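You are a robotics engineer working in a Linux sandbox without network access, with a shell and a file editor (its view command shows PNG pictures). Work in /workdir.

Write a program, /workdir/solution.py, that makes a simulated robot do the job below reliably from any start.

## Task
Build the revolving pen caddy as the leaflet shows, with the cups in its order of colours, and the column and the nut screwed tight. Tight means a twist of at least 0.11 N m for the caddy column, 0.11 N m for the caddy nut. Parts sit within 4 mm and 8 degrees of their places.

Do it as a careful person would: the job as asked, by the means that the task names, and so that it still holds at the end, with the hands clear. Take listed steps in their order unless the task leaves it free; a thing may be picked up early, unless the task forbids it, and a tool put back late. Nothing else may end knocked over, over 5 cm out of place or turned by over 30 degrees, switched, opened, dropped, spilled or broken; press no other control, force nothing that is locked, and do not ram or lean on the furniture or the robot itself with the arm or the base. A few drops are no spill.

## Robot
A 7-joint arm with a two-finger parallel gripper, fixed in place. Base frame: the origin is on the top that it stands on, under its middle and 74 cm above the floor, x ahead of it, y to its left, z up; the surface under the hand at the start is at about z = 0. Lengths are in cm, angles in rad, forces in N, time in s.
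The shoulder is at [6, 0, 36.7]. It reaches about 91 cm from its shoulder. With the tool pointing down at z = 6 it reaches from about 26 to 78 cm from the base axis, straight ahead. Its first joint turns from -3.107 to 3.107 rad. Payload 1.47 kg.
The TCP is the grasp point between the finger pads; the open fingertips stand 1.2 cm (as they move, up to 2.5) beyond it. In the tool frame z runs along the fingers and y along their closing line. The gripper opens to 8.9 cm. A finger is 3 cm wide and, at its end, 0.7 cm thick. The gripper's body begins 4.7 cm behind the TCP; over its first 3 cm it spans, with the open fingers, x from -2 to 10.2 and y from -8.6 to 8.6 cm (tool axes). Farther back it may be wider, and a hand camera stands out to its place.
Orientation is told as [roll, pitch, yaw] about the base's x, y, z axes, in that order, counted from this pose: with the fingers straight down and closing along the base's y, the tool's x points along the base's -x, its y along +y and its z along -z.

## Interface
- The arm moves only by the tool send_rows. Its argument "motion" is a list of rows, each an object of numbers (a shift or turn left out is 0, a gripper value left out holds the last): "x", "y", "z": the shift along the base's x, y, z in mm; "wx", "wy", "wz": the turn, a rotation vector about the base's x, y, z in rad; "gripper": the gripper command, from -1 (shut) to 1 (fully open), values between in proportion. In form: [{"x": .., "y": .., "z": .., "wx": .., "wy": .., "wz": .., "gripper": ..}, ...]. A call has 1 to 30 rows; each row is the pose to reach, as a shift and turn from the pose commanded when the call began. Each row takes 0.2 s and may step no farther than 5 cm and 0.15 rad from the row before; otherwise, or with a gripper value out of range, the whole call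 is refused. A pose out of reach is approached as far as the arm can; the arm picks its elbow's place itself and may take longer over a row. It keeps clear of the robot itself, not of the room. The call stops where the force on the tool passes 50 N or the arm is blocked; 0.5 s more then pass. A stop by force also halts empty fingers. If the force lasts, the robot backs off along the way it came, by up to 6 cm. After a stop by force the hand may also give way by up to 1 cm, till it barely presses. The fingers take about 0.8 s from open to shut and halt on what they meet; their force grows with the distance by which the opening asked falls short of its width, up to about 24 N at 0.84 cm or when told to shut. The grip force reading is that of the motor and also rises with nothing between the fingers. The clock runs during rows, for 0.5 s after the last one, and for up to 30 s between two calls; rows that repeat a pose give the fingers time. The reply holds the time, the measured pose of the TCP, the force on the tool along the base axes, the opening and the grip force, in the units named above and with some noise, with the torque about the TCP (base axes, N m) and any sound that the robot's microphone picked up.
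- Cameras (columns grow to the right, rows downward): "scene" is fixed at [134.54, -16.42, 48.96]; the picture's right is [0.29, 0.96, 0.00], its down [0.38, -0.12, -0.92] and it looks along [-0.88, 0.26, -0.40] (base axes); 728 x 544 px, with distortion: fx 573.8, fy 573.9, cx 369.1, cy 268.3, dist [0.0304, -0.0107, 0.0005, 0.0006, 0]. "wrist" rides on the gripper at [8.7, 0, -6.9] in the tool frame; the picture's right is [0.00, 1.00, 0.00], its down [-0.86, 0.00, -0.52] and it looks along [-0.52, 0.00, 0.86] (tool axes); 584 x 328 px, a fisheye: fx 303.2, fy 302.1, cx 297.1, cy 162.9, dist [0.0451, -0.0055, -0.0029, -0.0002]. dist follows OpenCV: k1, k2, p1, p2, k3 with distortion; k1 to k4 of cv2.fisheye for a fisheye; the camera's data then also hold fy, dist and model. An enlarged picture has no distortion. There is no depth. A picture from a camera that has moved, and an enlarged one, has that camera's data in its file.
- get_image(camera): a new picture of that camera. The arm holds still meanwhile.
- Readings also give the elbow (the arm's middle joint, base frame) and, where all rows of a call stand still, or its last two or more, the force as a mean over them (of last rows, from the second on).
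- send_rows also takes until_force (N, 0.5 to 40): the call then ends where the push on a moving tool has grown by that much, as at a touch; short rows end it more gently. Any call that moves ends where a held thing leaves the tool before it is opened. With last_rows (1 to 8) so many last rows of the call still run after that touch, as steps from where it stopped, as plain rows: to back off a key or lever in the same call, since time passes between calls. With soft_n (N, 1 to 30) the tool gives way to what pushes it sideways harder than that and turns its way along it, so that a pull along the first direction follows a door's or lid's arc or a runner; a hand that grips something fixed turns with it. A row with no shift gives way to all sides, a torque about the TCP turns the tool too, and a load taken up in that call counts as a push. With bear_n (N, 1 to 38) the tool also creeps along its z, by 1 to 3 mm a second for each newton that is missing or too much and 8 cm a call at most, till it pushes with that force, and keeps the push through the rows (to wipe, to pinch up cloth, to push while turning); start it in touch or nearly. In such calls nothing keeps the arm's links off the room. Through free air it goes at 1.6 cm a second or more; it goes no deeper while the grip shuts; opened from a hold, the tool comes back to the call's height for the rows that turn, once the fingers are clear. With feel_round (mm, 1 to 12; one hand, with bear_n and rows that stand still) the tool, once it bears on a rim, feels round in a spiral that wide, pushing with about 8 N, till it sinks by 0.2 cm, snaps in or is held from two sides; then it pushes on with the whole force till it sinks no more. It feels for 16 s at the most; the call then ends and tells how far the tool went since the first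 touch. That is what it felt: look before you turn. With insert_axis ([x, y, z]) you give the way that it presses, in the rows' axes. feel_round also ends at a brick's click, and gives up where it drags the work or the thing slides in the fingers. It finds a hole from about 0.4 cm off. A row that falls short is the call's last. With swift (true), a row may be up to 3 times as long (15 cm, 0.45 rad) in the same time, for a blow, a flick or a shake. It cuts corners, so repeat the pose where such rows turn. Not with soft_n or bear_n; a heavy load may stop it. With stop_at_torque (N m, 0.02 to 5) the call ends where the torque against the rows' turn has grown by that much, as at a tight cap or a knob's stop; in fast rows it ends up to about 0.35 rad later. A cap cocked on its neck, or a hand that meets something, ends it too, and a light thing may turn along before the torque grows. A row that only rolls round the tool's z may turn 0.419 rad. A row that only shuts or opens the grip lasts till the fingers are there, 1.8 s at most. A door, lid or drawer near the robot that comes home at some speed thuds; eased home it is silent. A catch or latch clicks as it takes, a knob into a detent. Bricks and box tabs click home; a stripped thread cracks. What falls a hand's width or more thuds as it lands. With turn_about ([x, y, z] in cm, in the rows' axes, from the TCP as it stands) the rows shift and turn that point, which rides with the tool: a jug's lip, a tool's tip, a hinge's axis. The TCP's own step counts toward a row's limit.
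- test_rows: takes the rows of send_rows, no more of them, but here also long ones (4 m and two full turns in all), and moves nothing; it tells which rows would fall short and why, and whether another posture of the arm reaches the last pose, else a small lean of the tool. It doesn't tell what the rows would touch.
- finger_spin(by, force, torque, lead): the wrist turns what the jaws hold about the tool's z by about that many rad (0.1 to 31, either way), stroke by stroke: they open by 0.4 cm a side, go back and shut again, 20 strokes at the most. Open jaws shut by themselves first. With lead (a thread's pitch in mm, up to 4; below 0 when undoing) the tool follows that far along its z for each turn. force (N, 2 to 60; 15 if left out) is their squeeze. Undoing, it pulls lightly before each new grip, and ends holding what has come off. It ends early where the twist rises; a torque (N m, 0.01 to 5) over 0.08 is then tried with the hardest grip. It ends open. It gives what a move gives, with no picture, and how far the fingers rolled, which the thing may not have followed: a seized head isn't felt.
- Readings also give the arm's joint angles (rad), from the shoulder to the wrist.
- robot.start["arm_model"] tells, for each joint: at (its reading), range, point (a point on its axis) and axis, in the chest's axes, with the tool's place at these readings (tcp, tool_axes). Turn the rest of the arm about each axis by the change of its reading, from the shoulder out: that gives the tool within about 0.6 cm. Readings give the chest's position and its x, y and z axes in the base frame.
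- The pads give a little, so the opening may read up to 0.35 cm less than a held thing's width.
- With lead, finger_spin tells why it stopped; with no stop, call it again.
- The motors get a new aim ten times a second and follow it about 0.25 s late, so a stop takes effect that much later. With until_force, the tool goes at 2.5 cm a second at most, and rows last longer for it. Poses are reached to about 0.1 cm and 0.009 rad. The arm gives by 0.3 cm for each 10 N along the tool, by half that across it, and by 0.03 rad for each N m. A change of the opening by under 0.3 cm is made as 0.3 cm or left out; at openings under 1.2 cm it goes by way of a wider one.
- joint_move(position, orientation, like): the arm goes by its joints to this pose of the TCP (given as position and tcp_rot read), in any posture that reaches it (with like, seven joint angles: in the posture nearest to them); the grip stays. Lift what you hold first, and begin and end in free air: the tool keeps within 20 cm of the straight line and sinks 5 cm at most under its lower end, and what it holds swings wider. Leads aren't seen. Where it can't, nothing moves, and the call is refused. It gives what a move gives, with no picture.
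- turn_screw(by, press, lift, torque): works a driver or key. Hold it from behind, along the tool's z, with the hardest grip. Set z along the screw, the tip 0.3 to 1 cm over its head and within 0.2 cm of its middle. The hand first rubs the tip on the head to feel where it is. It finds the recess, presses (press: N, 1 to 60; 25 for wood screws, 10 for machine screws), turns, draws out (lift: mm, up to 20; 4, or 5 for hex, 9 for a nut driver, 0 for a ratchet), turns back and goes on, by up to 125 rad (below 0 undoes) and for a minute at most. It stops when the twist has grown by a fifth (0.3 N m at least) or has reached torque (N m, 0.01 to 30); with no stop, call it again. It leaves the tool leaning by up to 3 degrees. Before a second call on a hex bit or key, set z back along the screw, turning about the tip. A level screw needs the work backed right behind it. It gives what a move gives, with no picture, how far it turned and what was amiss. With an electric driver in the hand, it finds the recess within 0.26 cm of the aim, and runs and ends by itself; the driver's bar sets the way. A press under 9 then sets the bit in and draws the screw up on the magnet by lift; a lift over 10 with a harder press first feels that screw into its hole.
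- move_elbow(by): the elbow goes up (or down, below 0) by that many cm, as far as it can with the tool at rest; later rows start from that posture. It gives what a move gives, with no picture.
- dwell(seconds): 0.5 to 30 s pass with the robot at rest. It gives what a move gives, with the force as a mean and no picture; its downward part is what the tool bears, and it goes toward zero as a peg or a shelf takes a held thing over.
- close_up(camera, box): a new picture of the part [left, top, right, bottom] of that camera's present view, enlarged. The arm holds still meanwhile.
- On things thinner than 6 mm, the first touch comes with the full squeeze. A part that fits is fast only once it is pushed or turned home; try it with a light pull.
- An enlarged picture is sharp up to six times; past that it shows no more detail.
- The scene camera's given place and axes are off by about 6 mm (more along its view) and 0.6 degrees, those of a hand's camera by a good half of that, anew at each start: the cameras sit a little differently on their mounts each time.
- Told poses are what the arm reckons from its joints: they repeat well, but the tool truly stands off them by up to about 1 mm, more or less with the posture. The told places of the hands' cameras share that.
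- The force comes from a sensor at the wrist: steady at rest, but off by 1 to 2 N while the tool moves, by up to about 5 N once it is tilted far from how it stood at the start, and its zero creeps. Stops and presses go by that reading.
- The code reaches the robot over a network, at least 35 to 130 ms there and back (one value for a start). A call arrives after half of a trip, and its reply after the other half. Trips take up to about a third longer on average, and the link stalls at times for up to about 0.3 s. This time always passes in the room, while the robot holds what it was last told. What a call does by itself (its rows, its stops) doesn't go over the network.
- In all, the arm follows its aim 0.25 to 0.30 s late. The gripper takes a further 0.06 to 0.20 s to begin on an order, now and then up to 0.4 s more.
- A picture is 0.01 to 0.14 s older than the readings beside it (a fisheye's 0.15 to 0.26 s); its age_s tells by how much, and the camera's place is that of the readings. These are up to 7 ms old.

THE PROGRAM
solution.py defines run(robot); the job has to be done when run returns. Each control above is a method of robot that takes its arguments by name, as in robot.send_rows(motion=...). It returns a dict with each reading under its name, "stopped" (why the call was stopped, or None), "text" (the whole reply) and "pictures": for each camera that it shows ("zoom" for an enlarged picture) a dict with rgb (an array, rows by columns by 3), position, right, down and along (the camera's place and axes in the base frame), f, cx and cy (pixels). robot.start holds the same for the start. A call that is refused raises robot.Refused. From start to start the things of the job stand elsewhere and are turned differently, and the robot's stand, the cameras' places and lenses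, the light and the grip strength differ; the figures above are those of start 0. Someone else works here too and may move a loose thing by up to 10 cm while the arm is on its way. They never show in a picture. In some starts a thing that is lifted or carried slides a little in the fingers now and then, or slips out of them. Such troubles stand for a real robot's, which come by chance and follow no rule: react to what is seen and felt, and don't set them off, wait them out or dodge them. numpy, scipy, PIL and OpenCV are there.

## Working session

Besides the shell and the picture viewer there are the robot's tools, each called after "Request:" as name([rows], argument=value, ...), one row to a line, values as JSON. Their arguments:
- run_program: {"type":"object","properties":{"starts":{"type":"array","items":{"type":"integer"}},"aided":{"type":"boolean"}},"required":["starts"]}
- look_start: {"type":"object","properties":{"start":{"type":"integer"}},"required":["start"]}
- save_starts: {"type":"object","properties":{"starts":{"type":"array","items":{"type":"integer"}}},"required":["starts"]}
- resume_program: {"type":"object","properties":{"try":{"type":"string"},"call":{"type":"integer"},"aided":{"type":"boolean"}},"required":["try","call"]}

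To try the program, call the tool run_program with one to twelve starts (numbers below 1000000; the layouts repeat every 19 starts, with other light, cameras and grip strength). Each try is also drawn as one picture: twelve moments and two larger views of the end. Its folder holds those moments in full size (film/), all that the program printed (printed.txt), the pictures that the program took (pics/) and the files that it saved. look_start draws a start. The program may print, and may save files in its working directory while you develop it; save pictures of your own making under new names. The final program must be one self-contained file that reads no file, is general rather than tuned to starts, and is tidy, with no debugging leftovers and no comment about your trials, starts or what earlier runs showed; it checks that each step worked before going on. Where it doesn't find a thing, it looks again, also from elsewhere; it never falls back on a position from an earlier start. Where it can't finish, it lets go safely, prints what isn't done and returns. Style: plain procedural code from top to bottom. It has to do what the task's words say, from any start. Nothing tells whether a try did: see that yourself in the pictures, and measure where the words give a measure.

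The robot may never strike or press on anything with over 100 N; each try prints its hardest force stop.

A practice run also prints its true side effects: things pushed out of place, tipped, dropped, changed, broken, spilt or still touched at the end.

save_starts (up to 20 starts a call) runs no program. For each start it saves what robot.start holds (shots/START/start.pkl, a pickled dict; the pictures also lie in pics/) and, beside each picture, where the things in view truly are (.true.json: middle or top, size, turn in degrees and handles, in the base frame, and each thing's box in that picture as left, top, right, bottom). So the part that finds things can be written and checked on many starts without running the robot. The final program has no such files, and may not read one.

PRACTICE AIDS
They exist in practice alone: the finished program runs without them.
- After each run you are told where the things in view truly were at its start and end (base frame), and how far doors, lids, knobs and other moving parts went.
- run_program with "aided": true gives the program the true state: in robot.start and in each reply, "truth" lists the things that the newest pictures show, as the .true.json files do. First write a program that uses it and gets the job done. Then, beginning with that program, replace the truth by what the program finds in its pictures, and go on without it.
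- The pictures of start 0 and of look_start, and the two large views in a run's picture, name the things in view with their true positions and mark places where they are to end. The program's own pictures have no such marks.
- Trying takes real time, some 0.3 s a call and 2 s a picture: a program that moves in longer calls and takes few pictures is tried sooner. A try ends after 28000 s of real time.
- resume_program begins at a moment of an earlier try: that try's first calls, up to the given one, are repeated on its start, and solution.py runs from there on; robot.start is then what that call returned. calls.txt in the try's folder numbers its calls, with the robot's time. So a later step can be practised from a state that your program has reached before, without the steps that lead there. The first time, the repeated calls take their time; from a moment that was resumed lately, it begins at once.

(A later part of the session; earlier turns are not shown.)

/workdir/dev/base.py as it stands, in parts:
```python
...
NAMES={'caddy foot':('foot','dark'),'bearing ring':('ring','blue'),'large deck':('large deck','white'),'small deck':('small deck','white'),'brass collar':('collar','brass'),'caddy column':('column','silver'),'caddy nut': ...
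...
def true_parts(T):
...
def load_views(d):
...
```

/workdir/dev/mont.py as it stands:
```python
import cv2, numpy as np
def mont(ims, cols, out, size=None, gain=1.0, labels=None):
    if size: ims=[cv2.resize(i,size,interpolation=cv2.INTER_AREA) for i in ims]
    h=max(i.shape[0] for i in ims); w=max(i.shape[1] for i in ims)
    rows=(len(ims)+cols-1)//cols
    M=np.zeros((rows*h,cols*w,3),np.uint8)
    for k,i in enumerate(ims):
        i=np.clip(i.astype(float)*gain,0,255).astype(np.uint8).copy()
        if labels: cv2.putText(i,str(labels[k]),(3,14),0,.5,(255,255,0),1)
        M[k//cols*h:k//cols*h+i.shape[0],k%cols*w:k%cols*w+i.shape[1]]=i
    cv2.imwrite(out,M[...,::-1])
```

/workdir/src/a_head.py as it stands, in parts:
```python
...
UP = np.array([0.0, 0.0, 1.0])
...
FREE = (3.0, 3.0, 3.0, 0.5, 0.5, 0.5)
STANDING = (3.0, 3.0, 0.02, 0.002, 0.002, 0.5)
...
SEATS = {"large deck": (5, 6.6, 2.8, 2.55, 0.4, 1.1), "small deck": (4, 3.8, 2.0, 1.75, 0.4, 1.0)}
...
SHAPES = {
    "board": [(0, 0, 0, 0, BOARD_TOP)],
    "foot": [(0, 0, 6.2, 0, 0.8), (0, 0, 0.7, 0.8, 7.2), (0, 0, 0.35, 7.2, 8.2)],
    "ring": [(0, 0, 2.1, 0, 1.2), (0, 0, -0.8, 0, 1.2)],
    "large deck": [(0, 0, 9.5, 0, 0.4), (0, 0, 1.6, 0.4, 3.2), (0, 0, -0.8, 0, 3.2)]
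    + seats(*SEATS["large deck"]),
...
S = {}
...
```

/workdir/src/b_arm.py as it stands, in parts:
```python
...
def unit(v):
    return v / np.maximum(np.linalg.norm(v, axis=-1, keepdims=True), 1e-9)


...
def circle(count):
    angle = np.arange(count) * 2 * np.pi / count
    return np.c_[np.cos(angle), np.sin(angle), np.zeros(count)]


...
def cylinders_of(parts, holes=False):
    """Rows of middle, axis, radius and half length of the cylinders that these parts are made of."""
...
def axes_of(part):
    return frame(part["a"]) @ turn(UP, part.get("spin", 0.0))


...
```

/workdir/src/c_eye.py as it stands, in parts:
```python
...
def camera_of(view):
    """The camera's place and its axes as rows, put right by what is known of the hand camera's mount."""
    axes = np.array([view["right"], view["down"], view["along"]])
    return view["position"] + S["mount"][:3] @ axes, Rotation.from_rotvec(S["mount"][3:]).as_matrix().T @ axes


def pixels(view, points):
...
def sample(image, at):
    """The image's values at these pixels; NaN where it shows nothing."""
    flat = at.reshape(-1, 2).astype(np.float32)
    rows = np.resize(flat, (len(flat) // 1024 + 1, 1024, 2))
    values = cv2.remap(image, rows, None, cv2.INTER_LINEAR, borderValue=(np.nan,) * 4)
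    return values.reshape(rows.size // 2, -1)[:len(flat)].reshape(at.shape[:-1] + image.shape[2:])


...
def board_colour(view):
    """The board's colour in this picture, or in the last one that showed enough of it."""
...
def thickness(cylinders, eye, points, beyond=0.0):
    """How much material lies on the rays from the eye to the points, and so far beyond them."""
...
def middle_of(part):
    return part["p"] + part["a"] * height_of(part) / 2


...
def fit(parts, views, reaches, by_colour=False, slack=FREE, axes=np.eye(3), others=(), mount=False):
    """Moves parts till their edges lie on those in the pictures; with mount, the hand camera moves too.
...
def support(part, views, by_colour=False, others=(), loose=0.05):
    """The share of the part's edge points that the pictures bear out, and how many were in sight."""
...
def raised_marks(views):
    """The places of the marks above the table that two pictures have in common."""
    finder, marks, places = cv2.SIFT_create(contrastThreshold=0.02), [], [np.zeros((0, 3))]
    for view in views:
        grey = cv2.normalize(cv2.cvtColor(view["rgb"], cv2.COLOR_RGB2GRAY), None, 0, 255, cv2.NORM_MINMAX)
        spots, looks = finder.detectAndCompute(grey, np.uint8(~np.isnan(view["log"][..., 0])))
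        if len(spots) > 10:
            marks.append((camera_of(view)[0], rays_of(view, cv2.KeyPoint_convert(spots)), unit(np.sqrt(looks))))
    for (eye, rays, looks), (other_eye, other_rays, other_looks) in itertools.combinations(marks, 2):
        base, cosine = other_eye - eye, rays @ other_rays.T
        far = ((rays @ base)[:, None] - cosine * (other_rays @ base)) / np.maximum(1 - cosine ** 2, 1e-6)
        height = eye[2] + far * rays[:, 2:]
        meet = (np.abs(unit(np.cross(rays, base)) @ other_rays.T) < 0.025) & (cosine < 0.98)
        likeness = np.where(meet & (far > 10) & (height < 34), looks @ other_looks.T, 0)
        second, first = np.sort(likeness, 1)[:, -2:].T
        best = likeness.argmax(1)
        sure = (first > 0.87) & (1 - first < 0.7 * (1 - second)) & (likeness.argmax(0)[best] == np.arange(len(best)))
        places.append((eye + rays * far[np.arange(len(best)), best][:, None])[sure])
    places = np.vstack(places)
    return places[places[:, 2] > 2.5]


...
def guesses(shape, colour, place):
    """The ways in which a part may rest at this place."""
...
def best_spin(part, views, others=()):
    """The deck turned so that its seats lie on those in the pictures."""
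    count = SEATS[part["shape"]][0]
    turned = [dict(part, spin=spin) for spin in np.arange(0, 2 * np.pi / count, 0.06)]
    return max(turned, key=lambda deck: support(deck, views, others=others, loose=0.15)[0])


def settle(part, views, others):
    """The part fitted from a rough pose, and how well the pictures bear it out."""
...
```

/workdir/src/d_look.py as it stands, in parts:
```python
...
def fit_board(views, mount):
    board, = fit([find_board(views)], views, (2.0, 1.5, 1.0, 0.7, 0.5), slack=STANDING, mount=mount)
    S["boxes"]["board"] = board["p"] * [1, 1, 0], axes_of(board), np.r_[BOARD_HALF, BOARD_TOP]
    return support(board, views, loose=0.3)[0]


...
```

View /workdir/dev/a.png

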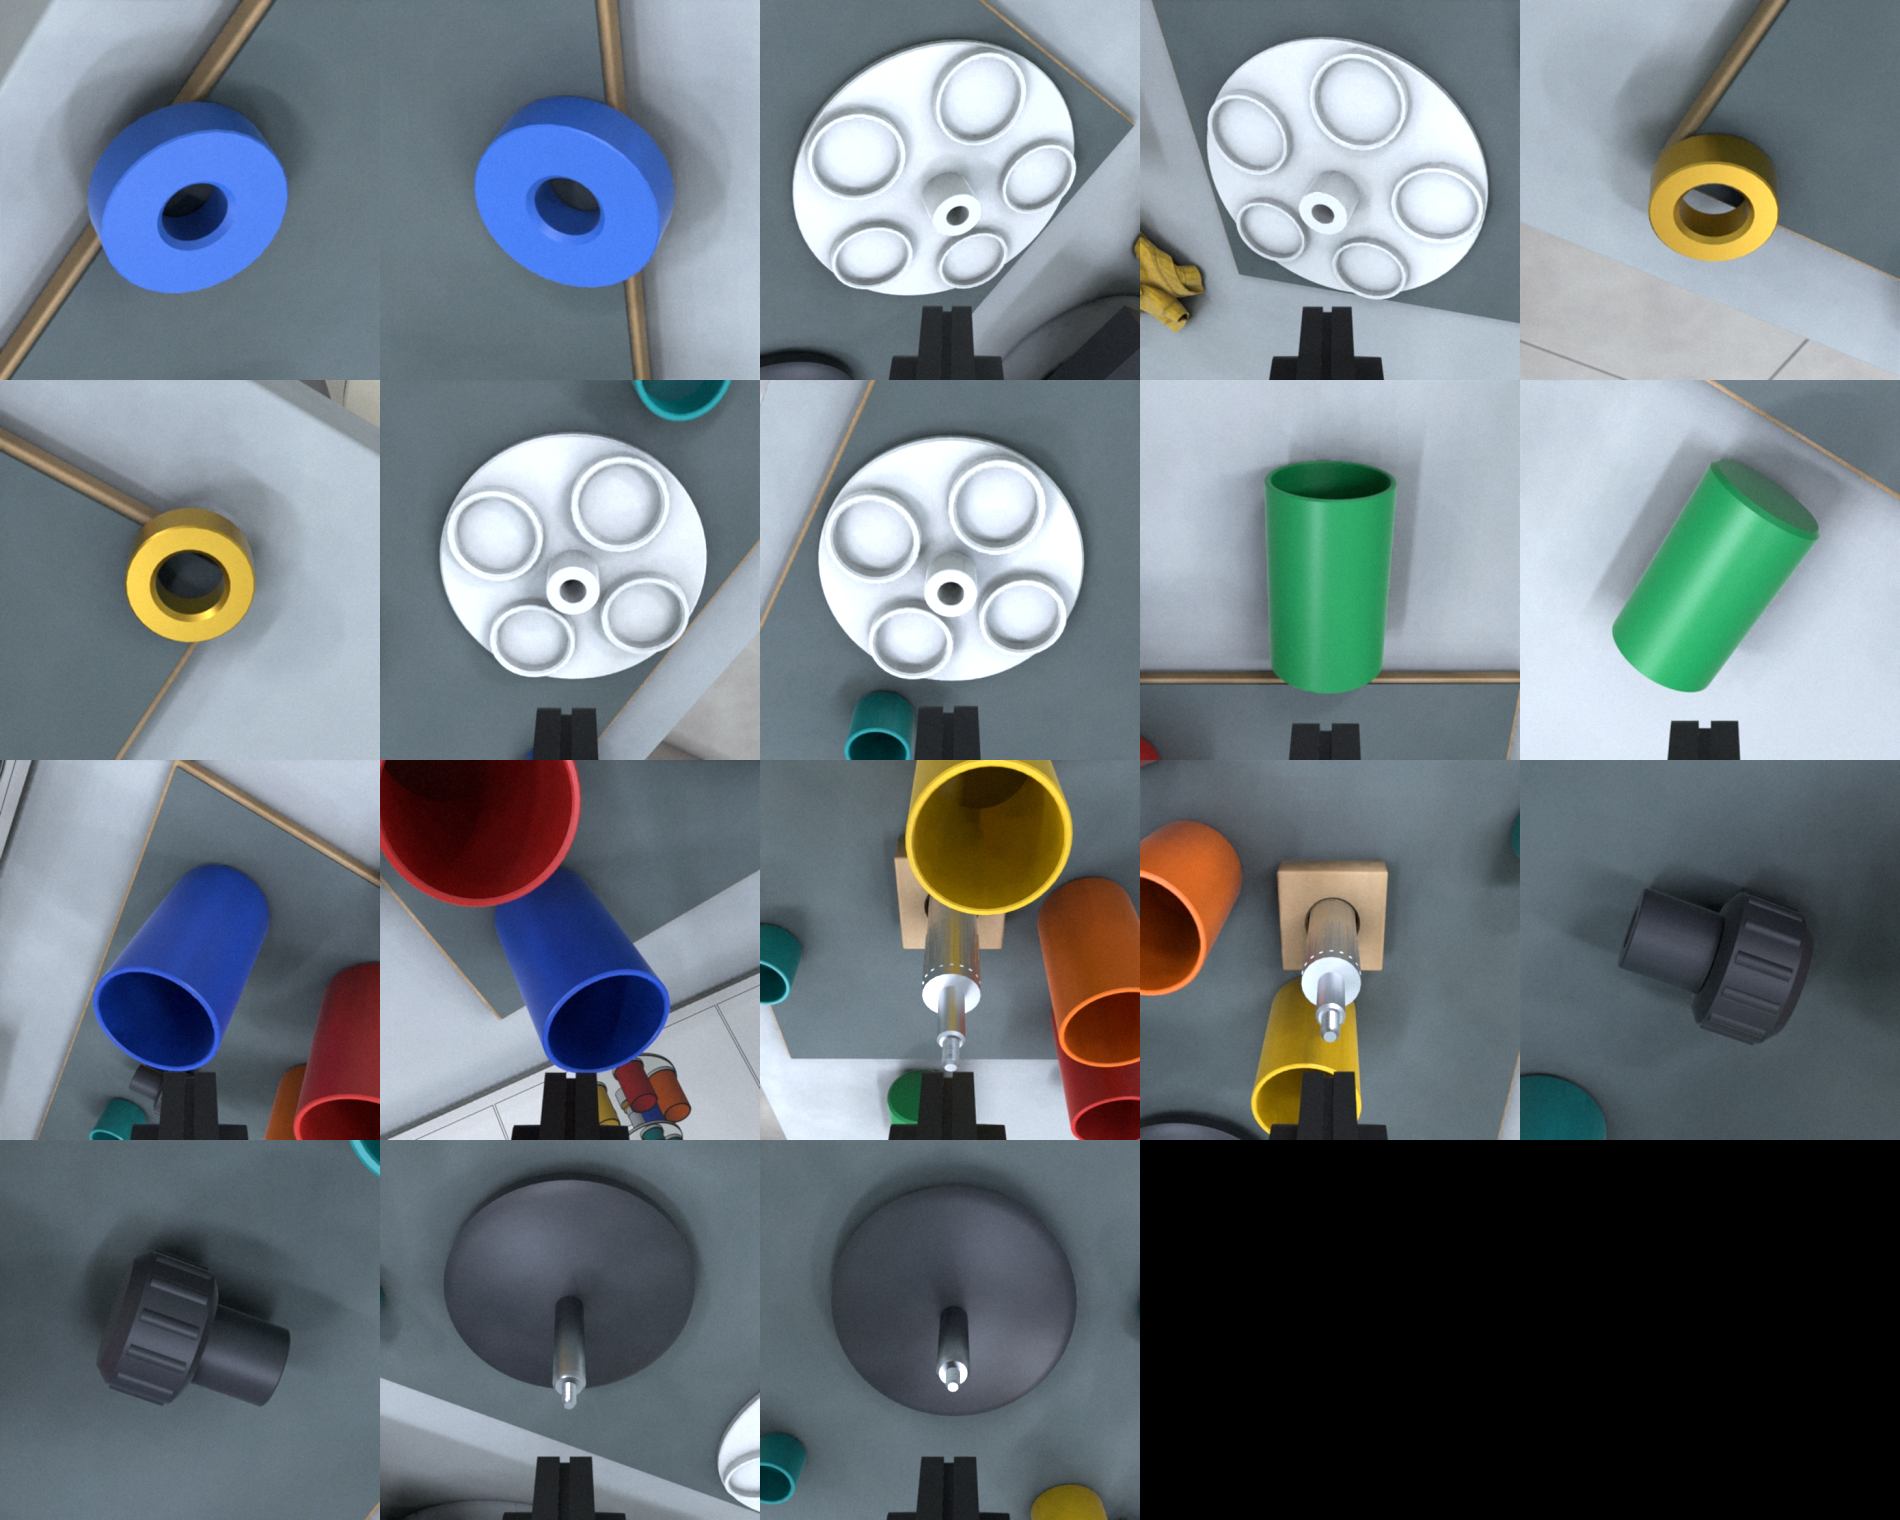

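```bash
cd /workdir && cat > dev/t12.py <<'E'
exec(open('dev/base.py').read())
def prep(s):
    survey,G,T=load_views(f'009_start{s}'); fit_board(survey,True)
    parts={}
    for k,(t,vs) in G.items():
        q=true_parts([t])[0]
        if q['tilt']>5:
            q=max((settle(g,vs,[]) for g in guesses(q['shape'],q['colour'],q['c'])),key=lambda r:r[1])[0]
        elif q['shape'] in SEATS: q=best_spin(q,vs)
        parts[k]=q
    up=[k for k in parts if G[k][0].get('tilt',0)<3 and 'column' not in k and 'foot' not in k]
    V=sum([G[k][1] for k in up],[])
    R=fit([parts[k] for k in up],V,(.8,.6,.4,.3,.2,.12,.1),slack=STANDING,mount=True)
    parts.update(zip(up,R)); print(s,'mount',S['mount'][:3],np.degrees(S['mount'][3:]))
    for k in parts:
        if k not in up: parts[k],=fit([parts[k]],G[k][1],(.5,.3,.2,.12,.1),slack=STANDING if G[k][0].get('tilt',0)<3 else FREE)
        print('  ',k,middle_of(parts[k])-G[k][0]['centre'],round(support(parts[k],G[k][1])[0],2),end=';')
    print()
    return parts,G
def hough(part,vs,centres,rr,zz):
    acc=np.zeros((len(zz),len(rr))); cnt=acc+1e-3
    A=axes_of(part); own=cylinders_of([part],True)
    for v in vs:
        eye=camera_of(v)[0]; im=cv2.GaussianBlur(np.log(v['rgb'].astype(np.float32)+12),(0,0),.8)
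        for c in centres:
            for sp in circle(72):
                P=part['p']+(np.r_[c,0]+rr[None,:,None]*sp+zz[:,None,None]*UP)@A.T
                N=unit(np.cross(P-eye,A@np.cross(UP,sp))); e=np.linalg.norm(P-eye,axis=-1,keepdims=True)/v['f']*.7
                g=np.linalg.norm(sample(im,pixels(v,P+e*N))-sample(im,pixels(v,P-e*N)),axis=-1)
                vis=(thickness(own,eye,P.reshape(-1,3)).reshape(g.shape)<.3)&~np.isnan(g)
                acc+=np.where(vis,g/(g+.15),0); cnt+=vis
    return acc/np.maximum(cnt,20*len(vs)),cnt
if __name__=='__main__':
    spec={'seatL':('large deck',2.2,3.2,0,1.6),'hubL':('large deck',.5,2,2.2,3.7),'rimL':('large deck',9,10,-.3,.9),'seatS':('small deck',1.3,2.3,0,1.6),'hubS':('small deck',.3,1.5,1.5,2.9),'rimS':('small deck',5.3,6.3,-.3,.9),
      'ring':('bearing ring',.5,2.4,-.2,1.5),'collar':('brass collar',.4,1.7,-.2,1.3),'foottop':('caddy foot',0.05,1,6.6,8.6),'footrim':('caddy foot',5.6,6.6,-.3,1.4),'coltop':('caddy column',0.05,1.4,7,11.2),'cuptop':('blue pen cup',1.9,2.8,7.5,8.4),'cupbot':('blue pen cup',1.9,2.8,-.3,.6),'nut':('caddy nut',.1,1.8,-.3,4)}
    H={}
    for s in (1,6,17):
        parts,G=prep(s)
        for n,(k,r0,r1,z0,z1) in spec.items():
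            rr=np.arange(r0,r1,.02); zz=np.arange(z0,z1,.02); q=parts[k]
            cs=[(0,0)] if 'seat' not in n else [c[:2] for c in SHAPES[q['shape']][3::2]]
            H[n]=H.get(n,0)+hough(q,G[k][1],cs,rr,zz)[0]
    ims=[]
    for n,(k,r0,r1,z0,z1) in spec.items():
        h=H[n]; h=(h-h.min())/(h.max()-h.min()); K=4 if len(h)<110 else 2
        im=cv2.applyColorMap(np.uint8(255*cv2.resize(h,None,fx=K,fy=K)),cv2.COLORMAP_INFERNO)[...,::-1].copy()
        f=lambda r,z:(int((r-r0)/.02*K+K/2),int((z-z0)/.02*K+K/2))
        for r in np.arange(0,10,.5):
            for z in np.arange(-.5,12,.5): cv2.drawMarker(im,f(r,z),(0,255,255),0,5)
        for x,y,r,lo,hi in SHAPES[NAMES[k][0]]:
            if ('seat' in n)==(x!=0 or y!=0):
                for z in (lo,hi): cv2.circle(im,f(abs(r),z),4,(0,255,0),1)
        ims.append(im[::-1]); 
        from scipy.ndimage import maximum_filter
        pk=np.argwhere((h==maximum_filter(h,7))&(h>.3)); pk=sorted(pk,key=lambda i:-h[tuple(i)])[:7]
        print(n,[(round(r0+.02*j,2),round(z0+.02*i,2),round(float(h[i,j]),1)) for i,j in np.array(pk).tolist()])
    mont(ims,5,'dev/a.png',labels=list(spec))
E
time python dev/t12.py
```

```text
1 mount [ 0.15  0.1  -0.17] [ 0.26  0.07 -0.08]
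   bearing ring [ 0.09  0.08 -0.03] 0.68;   large deck [ 0.09  0.04 -0.  ] 0.44;   brass collar [ 0.1   0.05 -0.05] 0.66;   small deck [0.09 0.06 0.03] 0.47;   green pen cup [-0.02  0.02 -0.11] 0.64;   blue pen cup [0.04 0.07 0.01] 0.74;   caddy column [ 0.04  0.06 -0.08] 0.65;   caddy nut [-0.02  0.03 -0.01] 0.5;   caddy foot [0.03 0.12 0.06] 0.39;
6 mount [ 0.29  0.18 -0.44] [ 0.43  0.03 -0.08]
   bearing ring [ 0.08 -0.13 -0.03] 0.73;   large deck [ 0.1  -0.15  0.05] 0.48;   brass collar [ 0.07 -0.14 -0.02] 0.69;   small deck [ 0.06 -0.12  0.02] 0.5;   blue pen cup [ 0.08 -0.11 -0.  ] 0.78;   caddy column [ 0.04 -0.1  -0.08] 0.62;   caddy nut [ 0.07 -0.16 -0.12] 0.47;   caddy foot [ 0.06 -0.14  0.07] 0.36;Traceback (most recent call last):
  File "/workdir/dev/t12.py", line 38, in <module>
    parts,G=prep(s)
            ~~~~^^^
  File "/workdir/dev/t12.py", line 8, in prep
    q=max((settle(g,vs,[]) for g in guesses(q['shape'],q['colour'],q['c'])),key=lambda r:r[1])[0]
      ~~~^^^^^^^^^^^^^^^^^^^^^^^^^^^^^^^^^^^^^^^^^^^^^^^^^^^^^^^^^^^^^^^^^^^^^^^^^^^^^^^^^^^^^
  File "/workdir/dev/t12.py", line 8, in <genexpr>
    q=max((settle(g,vs,[]) for g in guesses(q['shape'],q['colour'],q['c'])),key=lambda r:r[1])[0]
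           ~~~~~~^^^^^^^^^
  File "/workdir/src/c_eye.py", line 369, in settle
    part, = fit([part], views, (1.6, 1.2, 0.8, 0.5, 0.3), True, slack, others=others)
            ~~~^^^^^^^^^^^^^^^^^^^^^^^^^^^^^^^^^^^^^^^^^^^^^^^^^^^^^^^^^^^^^^^^^^^^^^
  File "/workdir/src/c_eye.py", line 251, in fit
    seen = observe(part, view, reach, by_colour, blocking)
  File "/workdir/src/c_eye.py", line 219, in observe
    image = colour_map(view, part["colour"]) if by_colour else view["log"]
            ~~~~~~~~~~^^^^^^^^^^^^^^^^^^^^^^
  File "/workdir/src/c_eye.py", line 124, in colour_map
    tint = view["log"] - board_colour(view)
                         ~~~~~~~~~~~~^^^^^^
  File "/workdir/src/c_eye.py", line 118, in board_colour
    return S["board colour"]
           ~^^^^^^^^^^^^^^^^
KeyError: 'board colour'

real	0m24.070s
user	0m25.324s
sys	0m0.265s
```

View /workdir/dev/a.png

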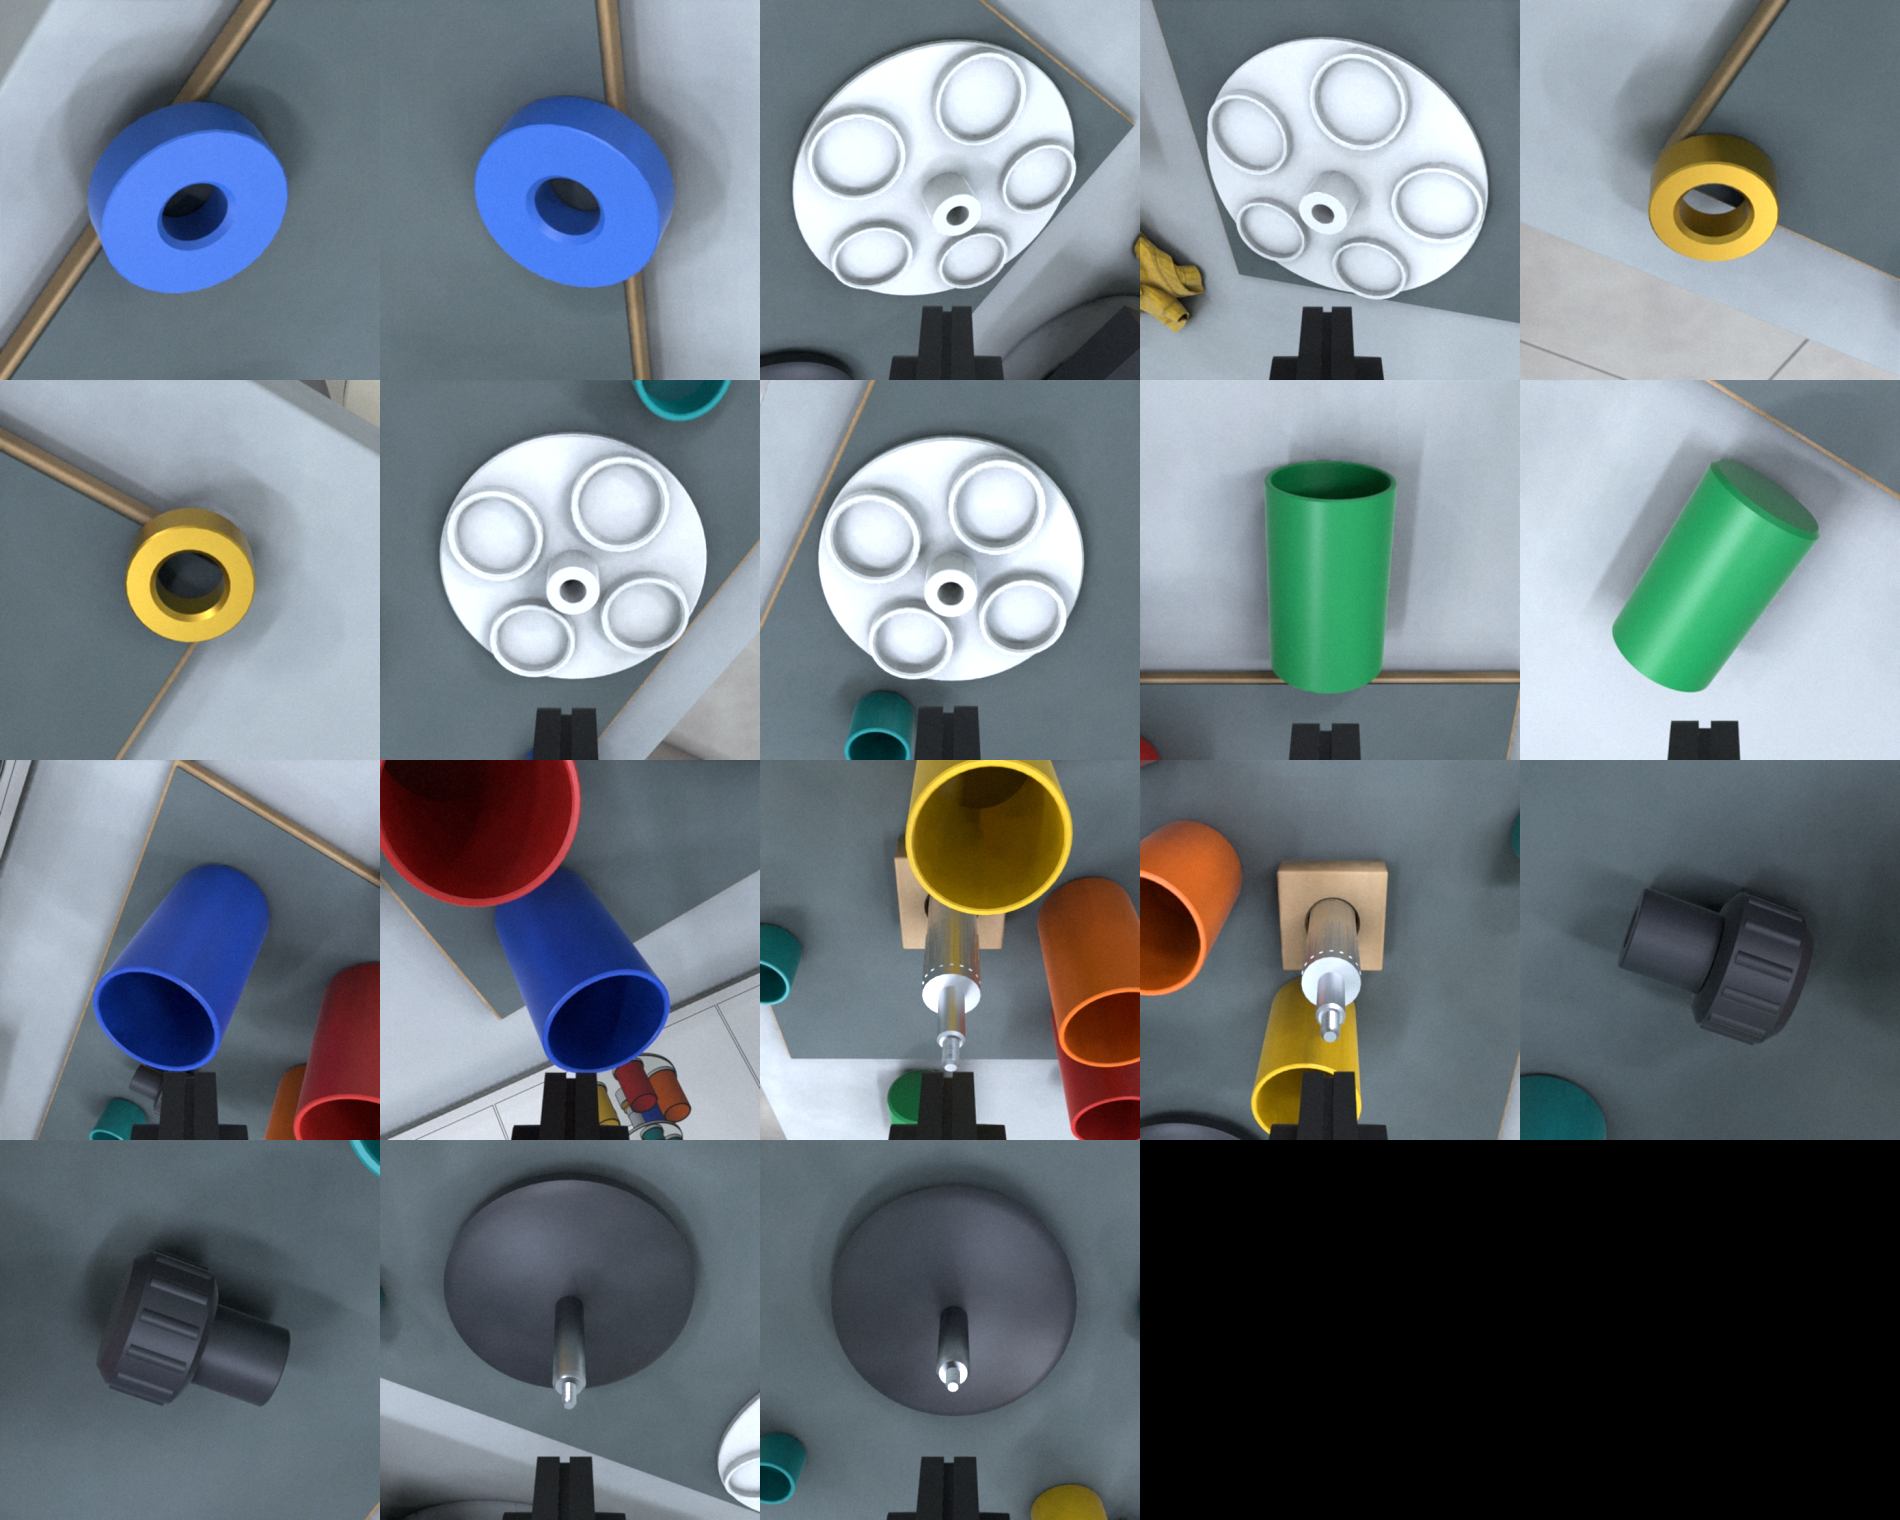

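```bash
cd /workdir && python - <<'E'
d=open('/workdir/src/d_look.py').read()
d=d.replace('''    return support(board, views, loose=0.3)[0]''','''    for view in views:
        board_colour(view)
    return support(board, views, loose=0.3)[0]''')
open('/workdir/src/d_look.py','w').write(d)
c=open('/workdir/src/c_eye.py').read()
c=c.replace('return S["board colour"]','return S.get("board colour")')
open('/workdir/src/c_eye.py','w').write(c)
E
rm dev/a.png; time python dev/t12.py | tail -15
```

```text
   bearing ring [0.01 0.04 0.01] 0.69;   large deck [0.   0.08 0.  ] 0.49;   brass collar [-0.03  0.   -0.05] 0.69;   small deck [0.01 0.01 0.03] 0.51;   blue pen cup [ 0.03  0.04 -0.02] 0.83;   caddy column [ 0.01  0.03 -0.09] 0.63;   caddy nut [ 0.05  0.   -0.04] 0.49;   caddy foot [0.02 0.03 0.09] 0.38;
seatL [(3.0, 0.1, 1.0), (2.56, 0.96, 0.9), (2.72, 0.24, 0.8), (2.74, 1.18, 0.8), (2.52, 0.34, 0.7), (2.38, 0.56, 0.7)]
hubL [(0.74, 3.12, 1.0), (0.88, 2.88, 0.9), (1.52, 2.92, 0.6), (0.52, 2.56, 0.6), (1.58, 3.12, 0.6)]
rimL [(9.54, 0.38, 1.0), (9.5, -0.04, 1.0)]
seatS [(2.06, 0.1, 1.0), (1.8, 0.96, 0.8), (1.94, 1.14, 0.8), (1.72, 1.14, 0.8), (1.9, 0.14, 0.8), (1.72, 0.14, 0.7), (1.52, 0.6, 0.7)]
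hubS [(0.54, 2.36, 1.0), (0.64, 2.12, 0.7), (1.1, 2.34, 0.7), (1.0, 2.12, 0.6), (0.42, 1.98, 0.5), (0.3, 1.5, 0.5), (1.32, 1.84, 0.3)]
rimS [(5.8, 0.02, 1.0), (5.82, 0.46, 1.0), (5.66, 0.14, 0.5)]
ring [(0.74, 1.08, 1.0), (2.1, 1.18, 0.9), (0.72, 0.2, 0.8), (2.12, 0.1, 0.8), (0.9, 1.24, 0.7), (0.88, 0.78, 0.5), (0.68, 0.6, 0.4)]
collar [(0.86, 1.02, 1.0), (0.74, 0.9, 1.0), (1.4, 0.96, 1.0), (0.74, 0.14, 0.9), (1.4, 0.04, 0.8), (1.32, 0.72, 0.5), (0.4, -0.04, 0.5)]
foottop [(0.21, 7.0, 1.0), (0.21, 8.18, 1.0), (0.59, 7.08, 0.9), (0.13, 7.98, 0.6), (0.73, 6.82, 0.6), (0.05, 8.36, 0.6), (0.49, 7.3, 0.6)]
footrim [(6.22, 1.08, 1.0), (6.16, -0.14, 0.8), (6.18, -0.02, 0.7), (6.4, 0.78, 0.7), (6.04, 0.54, 0.6), (6.52, -0.3, 0.5)]
coltop [(1.11, 7.6, 1.0), (0.19, 11.06, 0.8), (0.49, 9.82, 0.8), (0.41, 9.98, 0.7), (0.31, 10.0, 0.7), (0.21, 9.78, 0.7), (1.15, 7.08, 0.6)]
cuptop [(2.18, 8.0, 1.0), (2.4, 8.0, 0.8)]
cupbot [(2.4, 0.14, 1.0), (2.16, 0.48, 0.6)]
nut [(0.92, 1.82, 1.0), (0.76, 1.82, 0.9), (0.86, 0.02, 0.9), (0.24, -0.02, 0.9), (0.34, -0.02, 0.9), (0.48, 0.02, 0.8), (0.58, 0.0, 0.8)]
real	0m33.982s
user	0m35.732s
sys	0m0.222s
```

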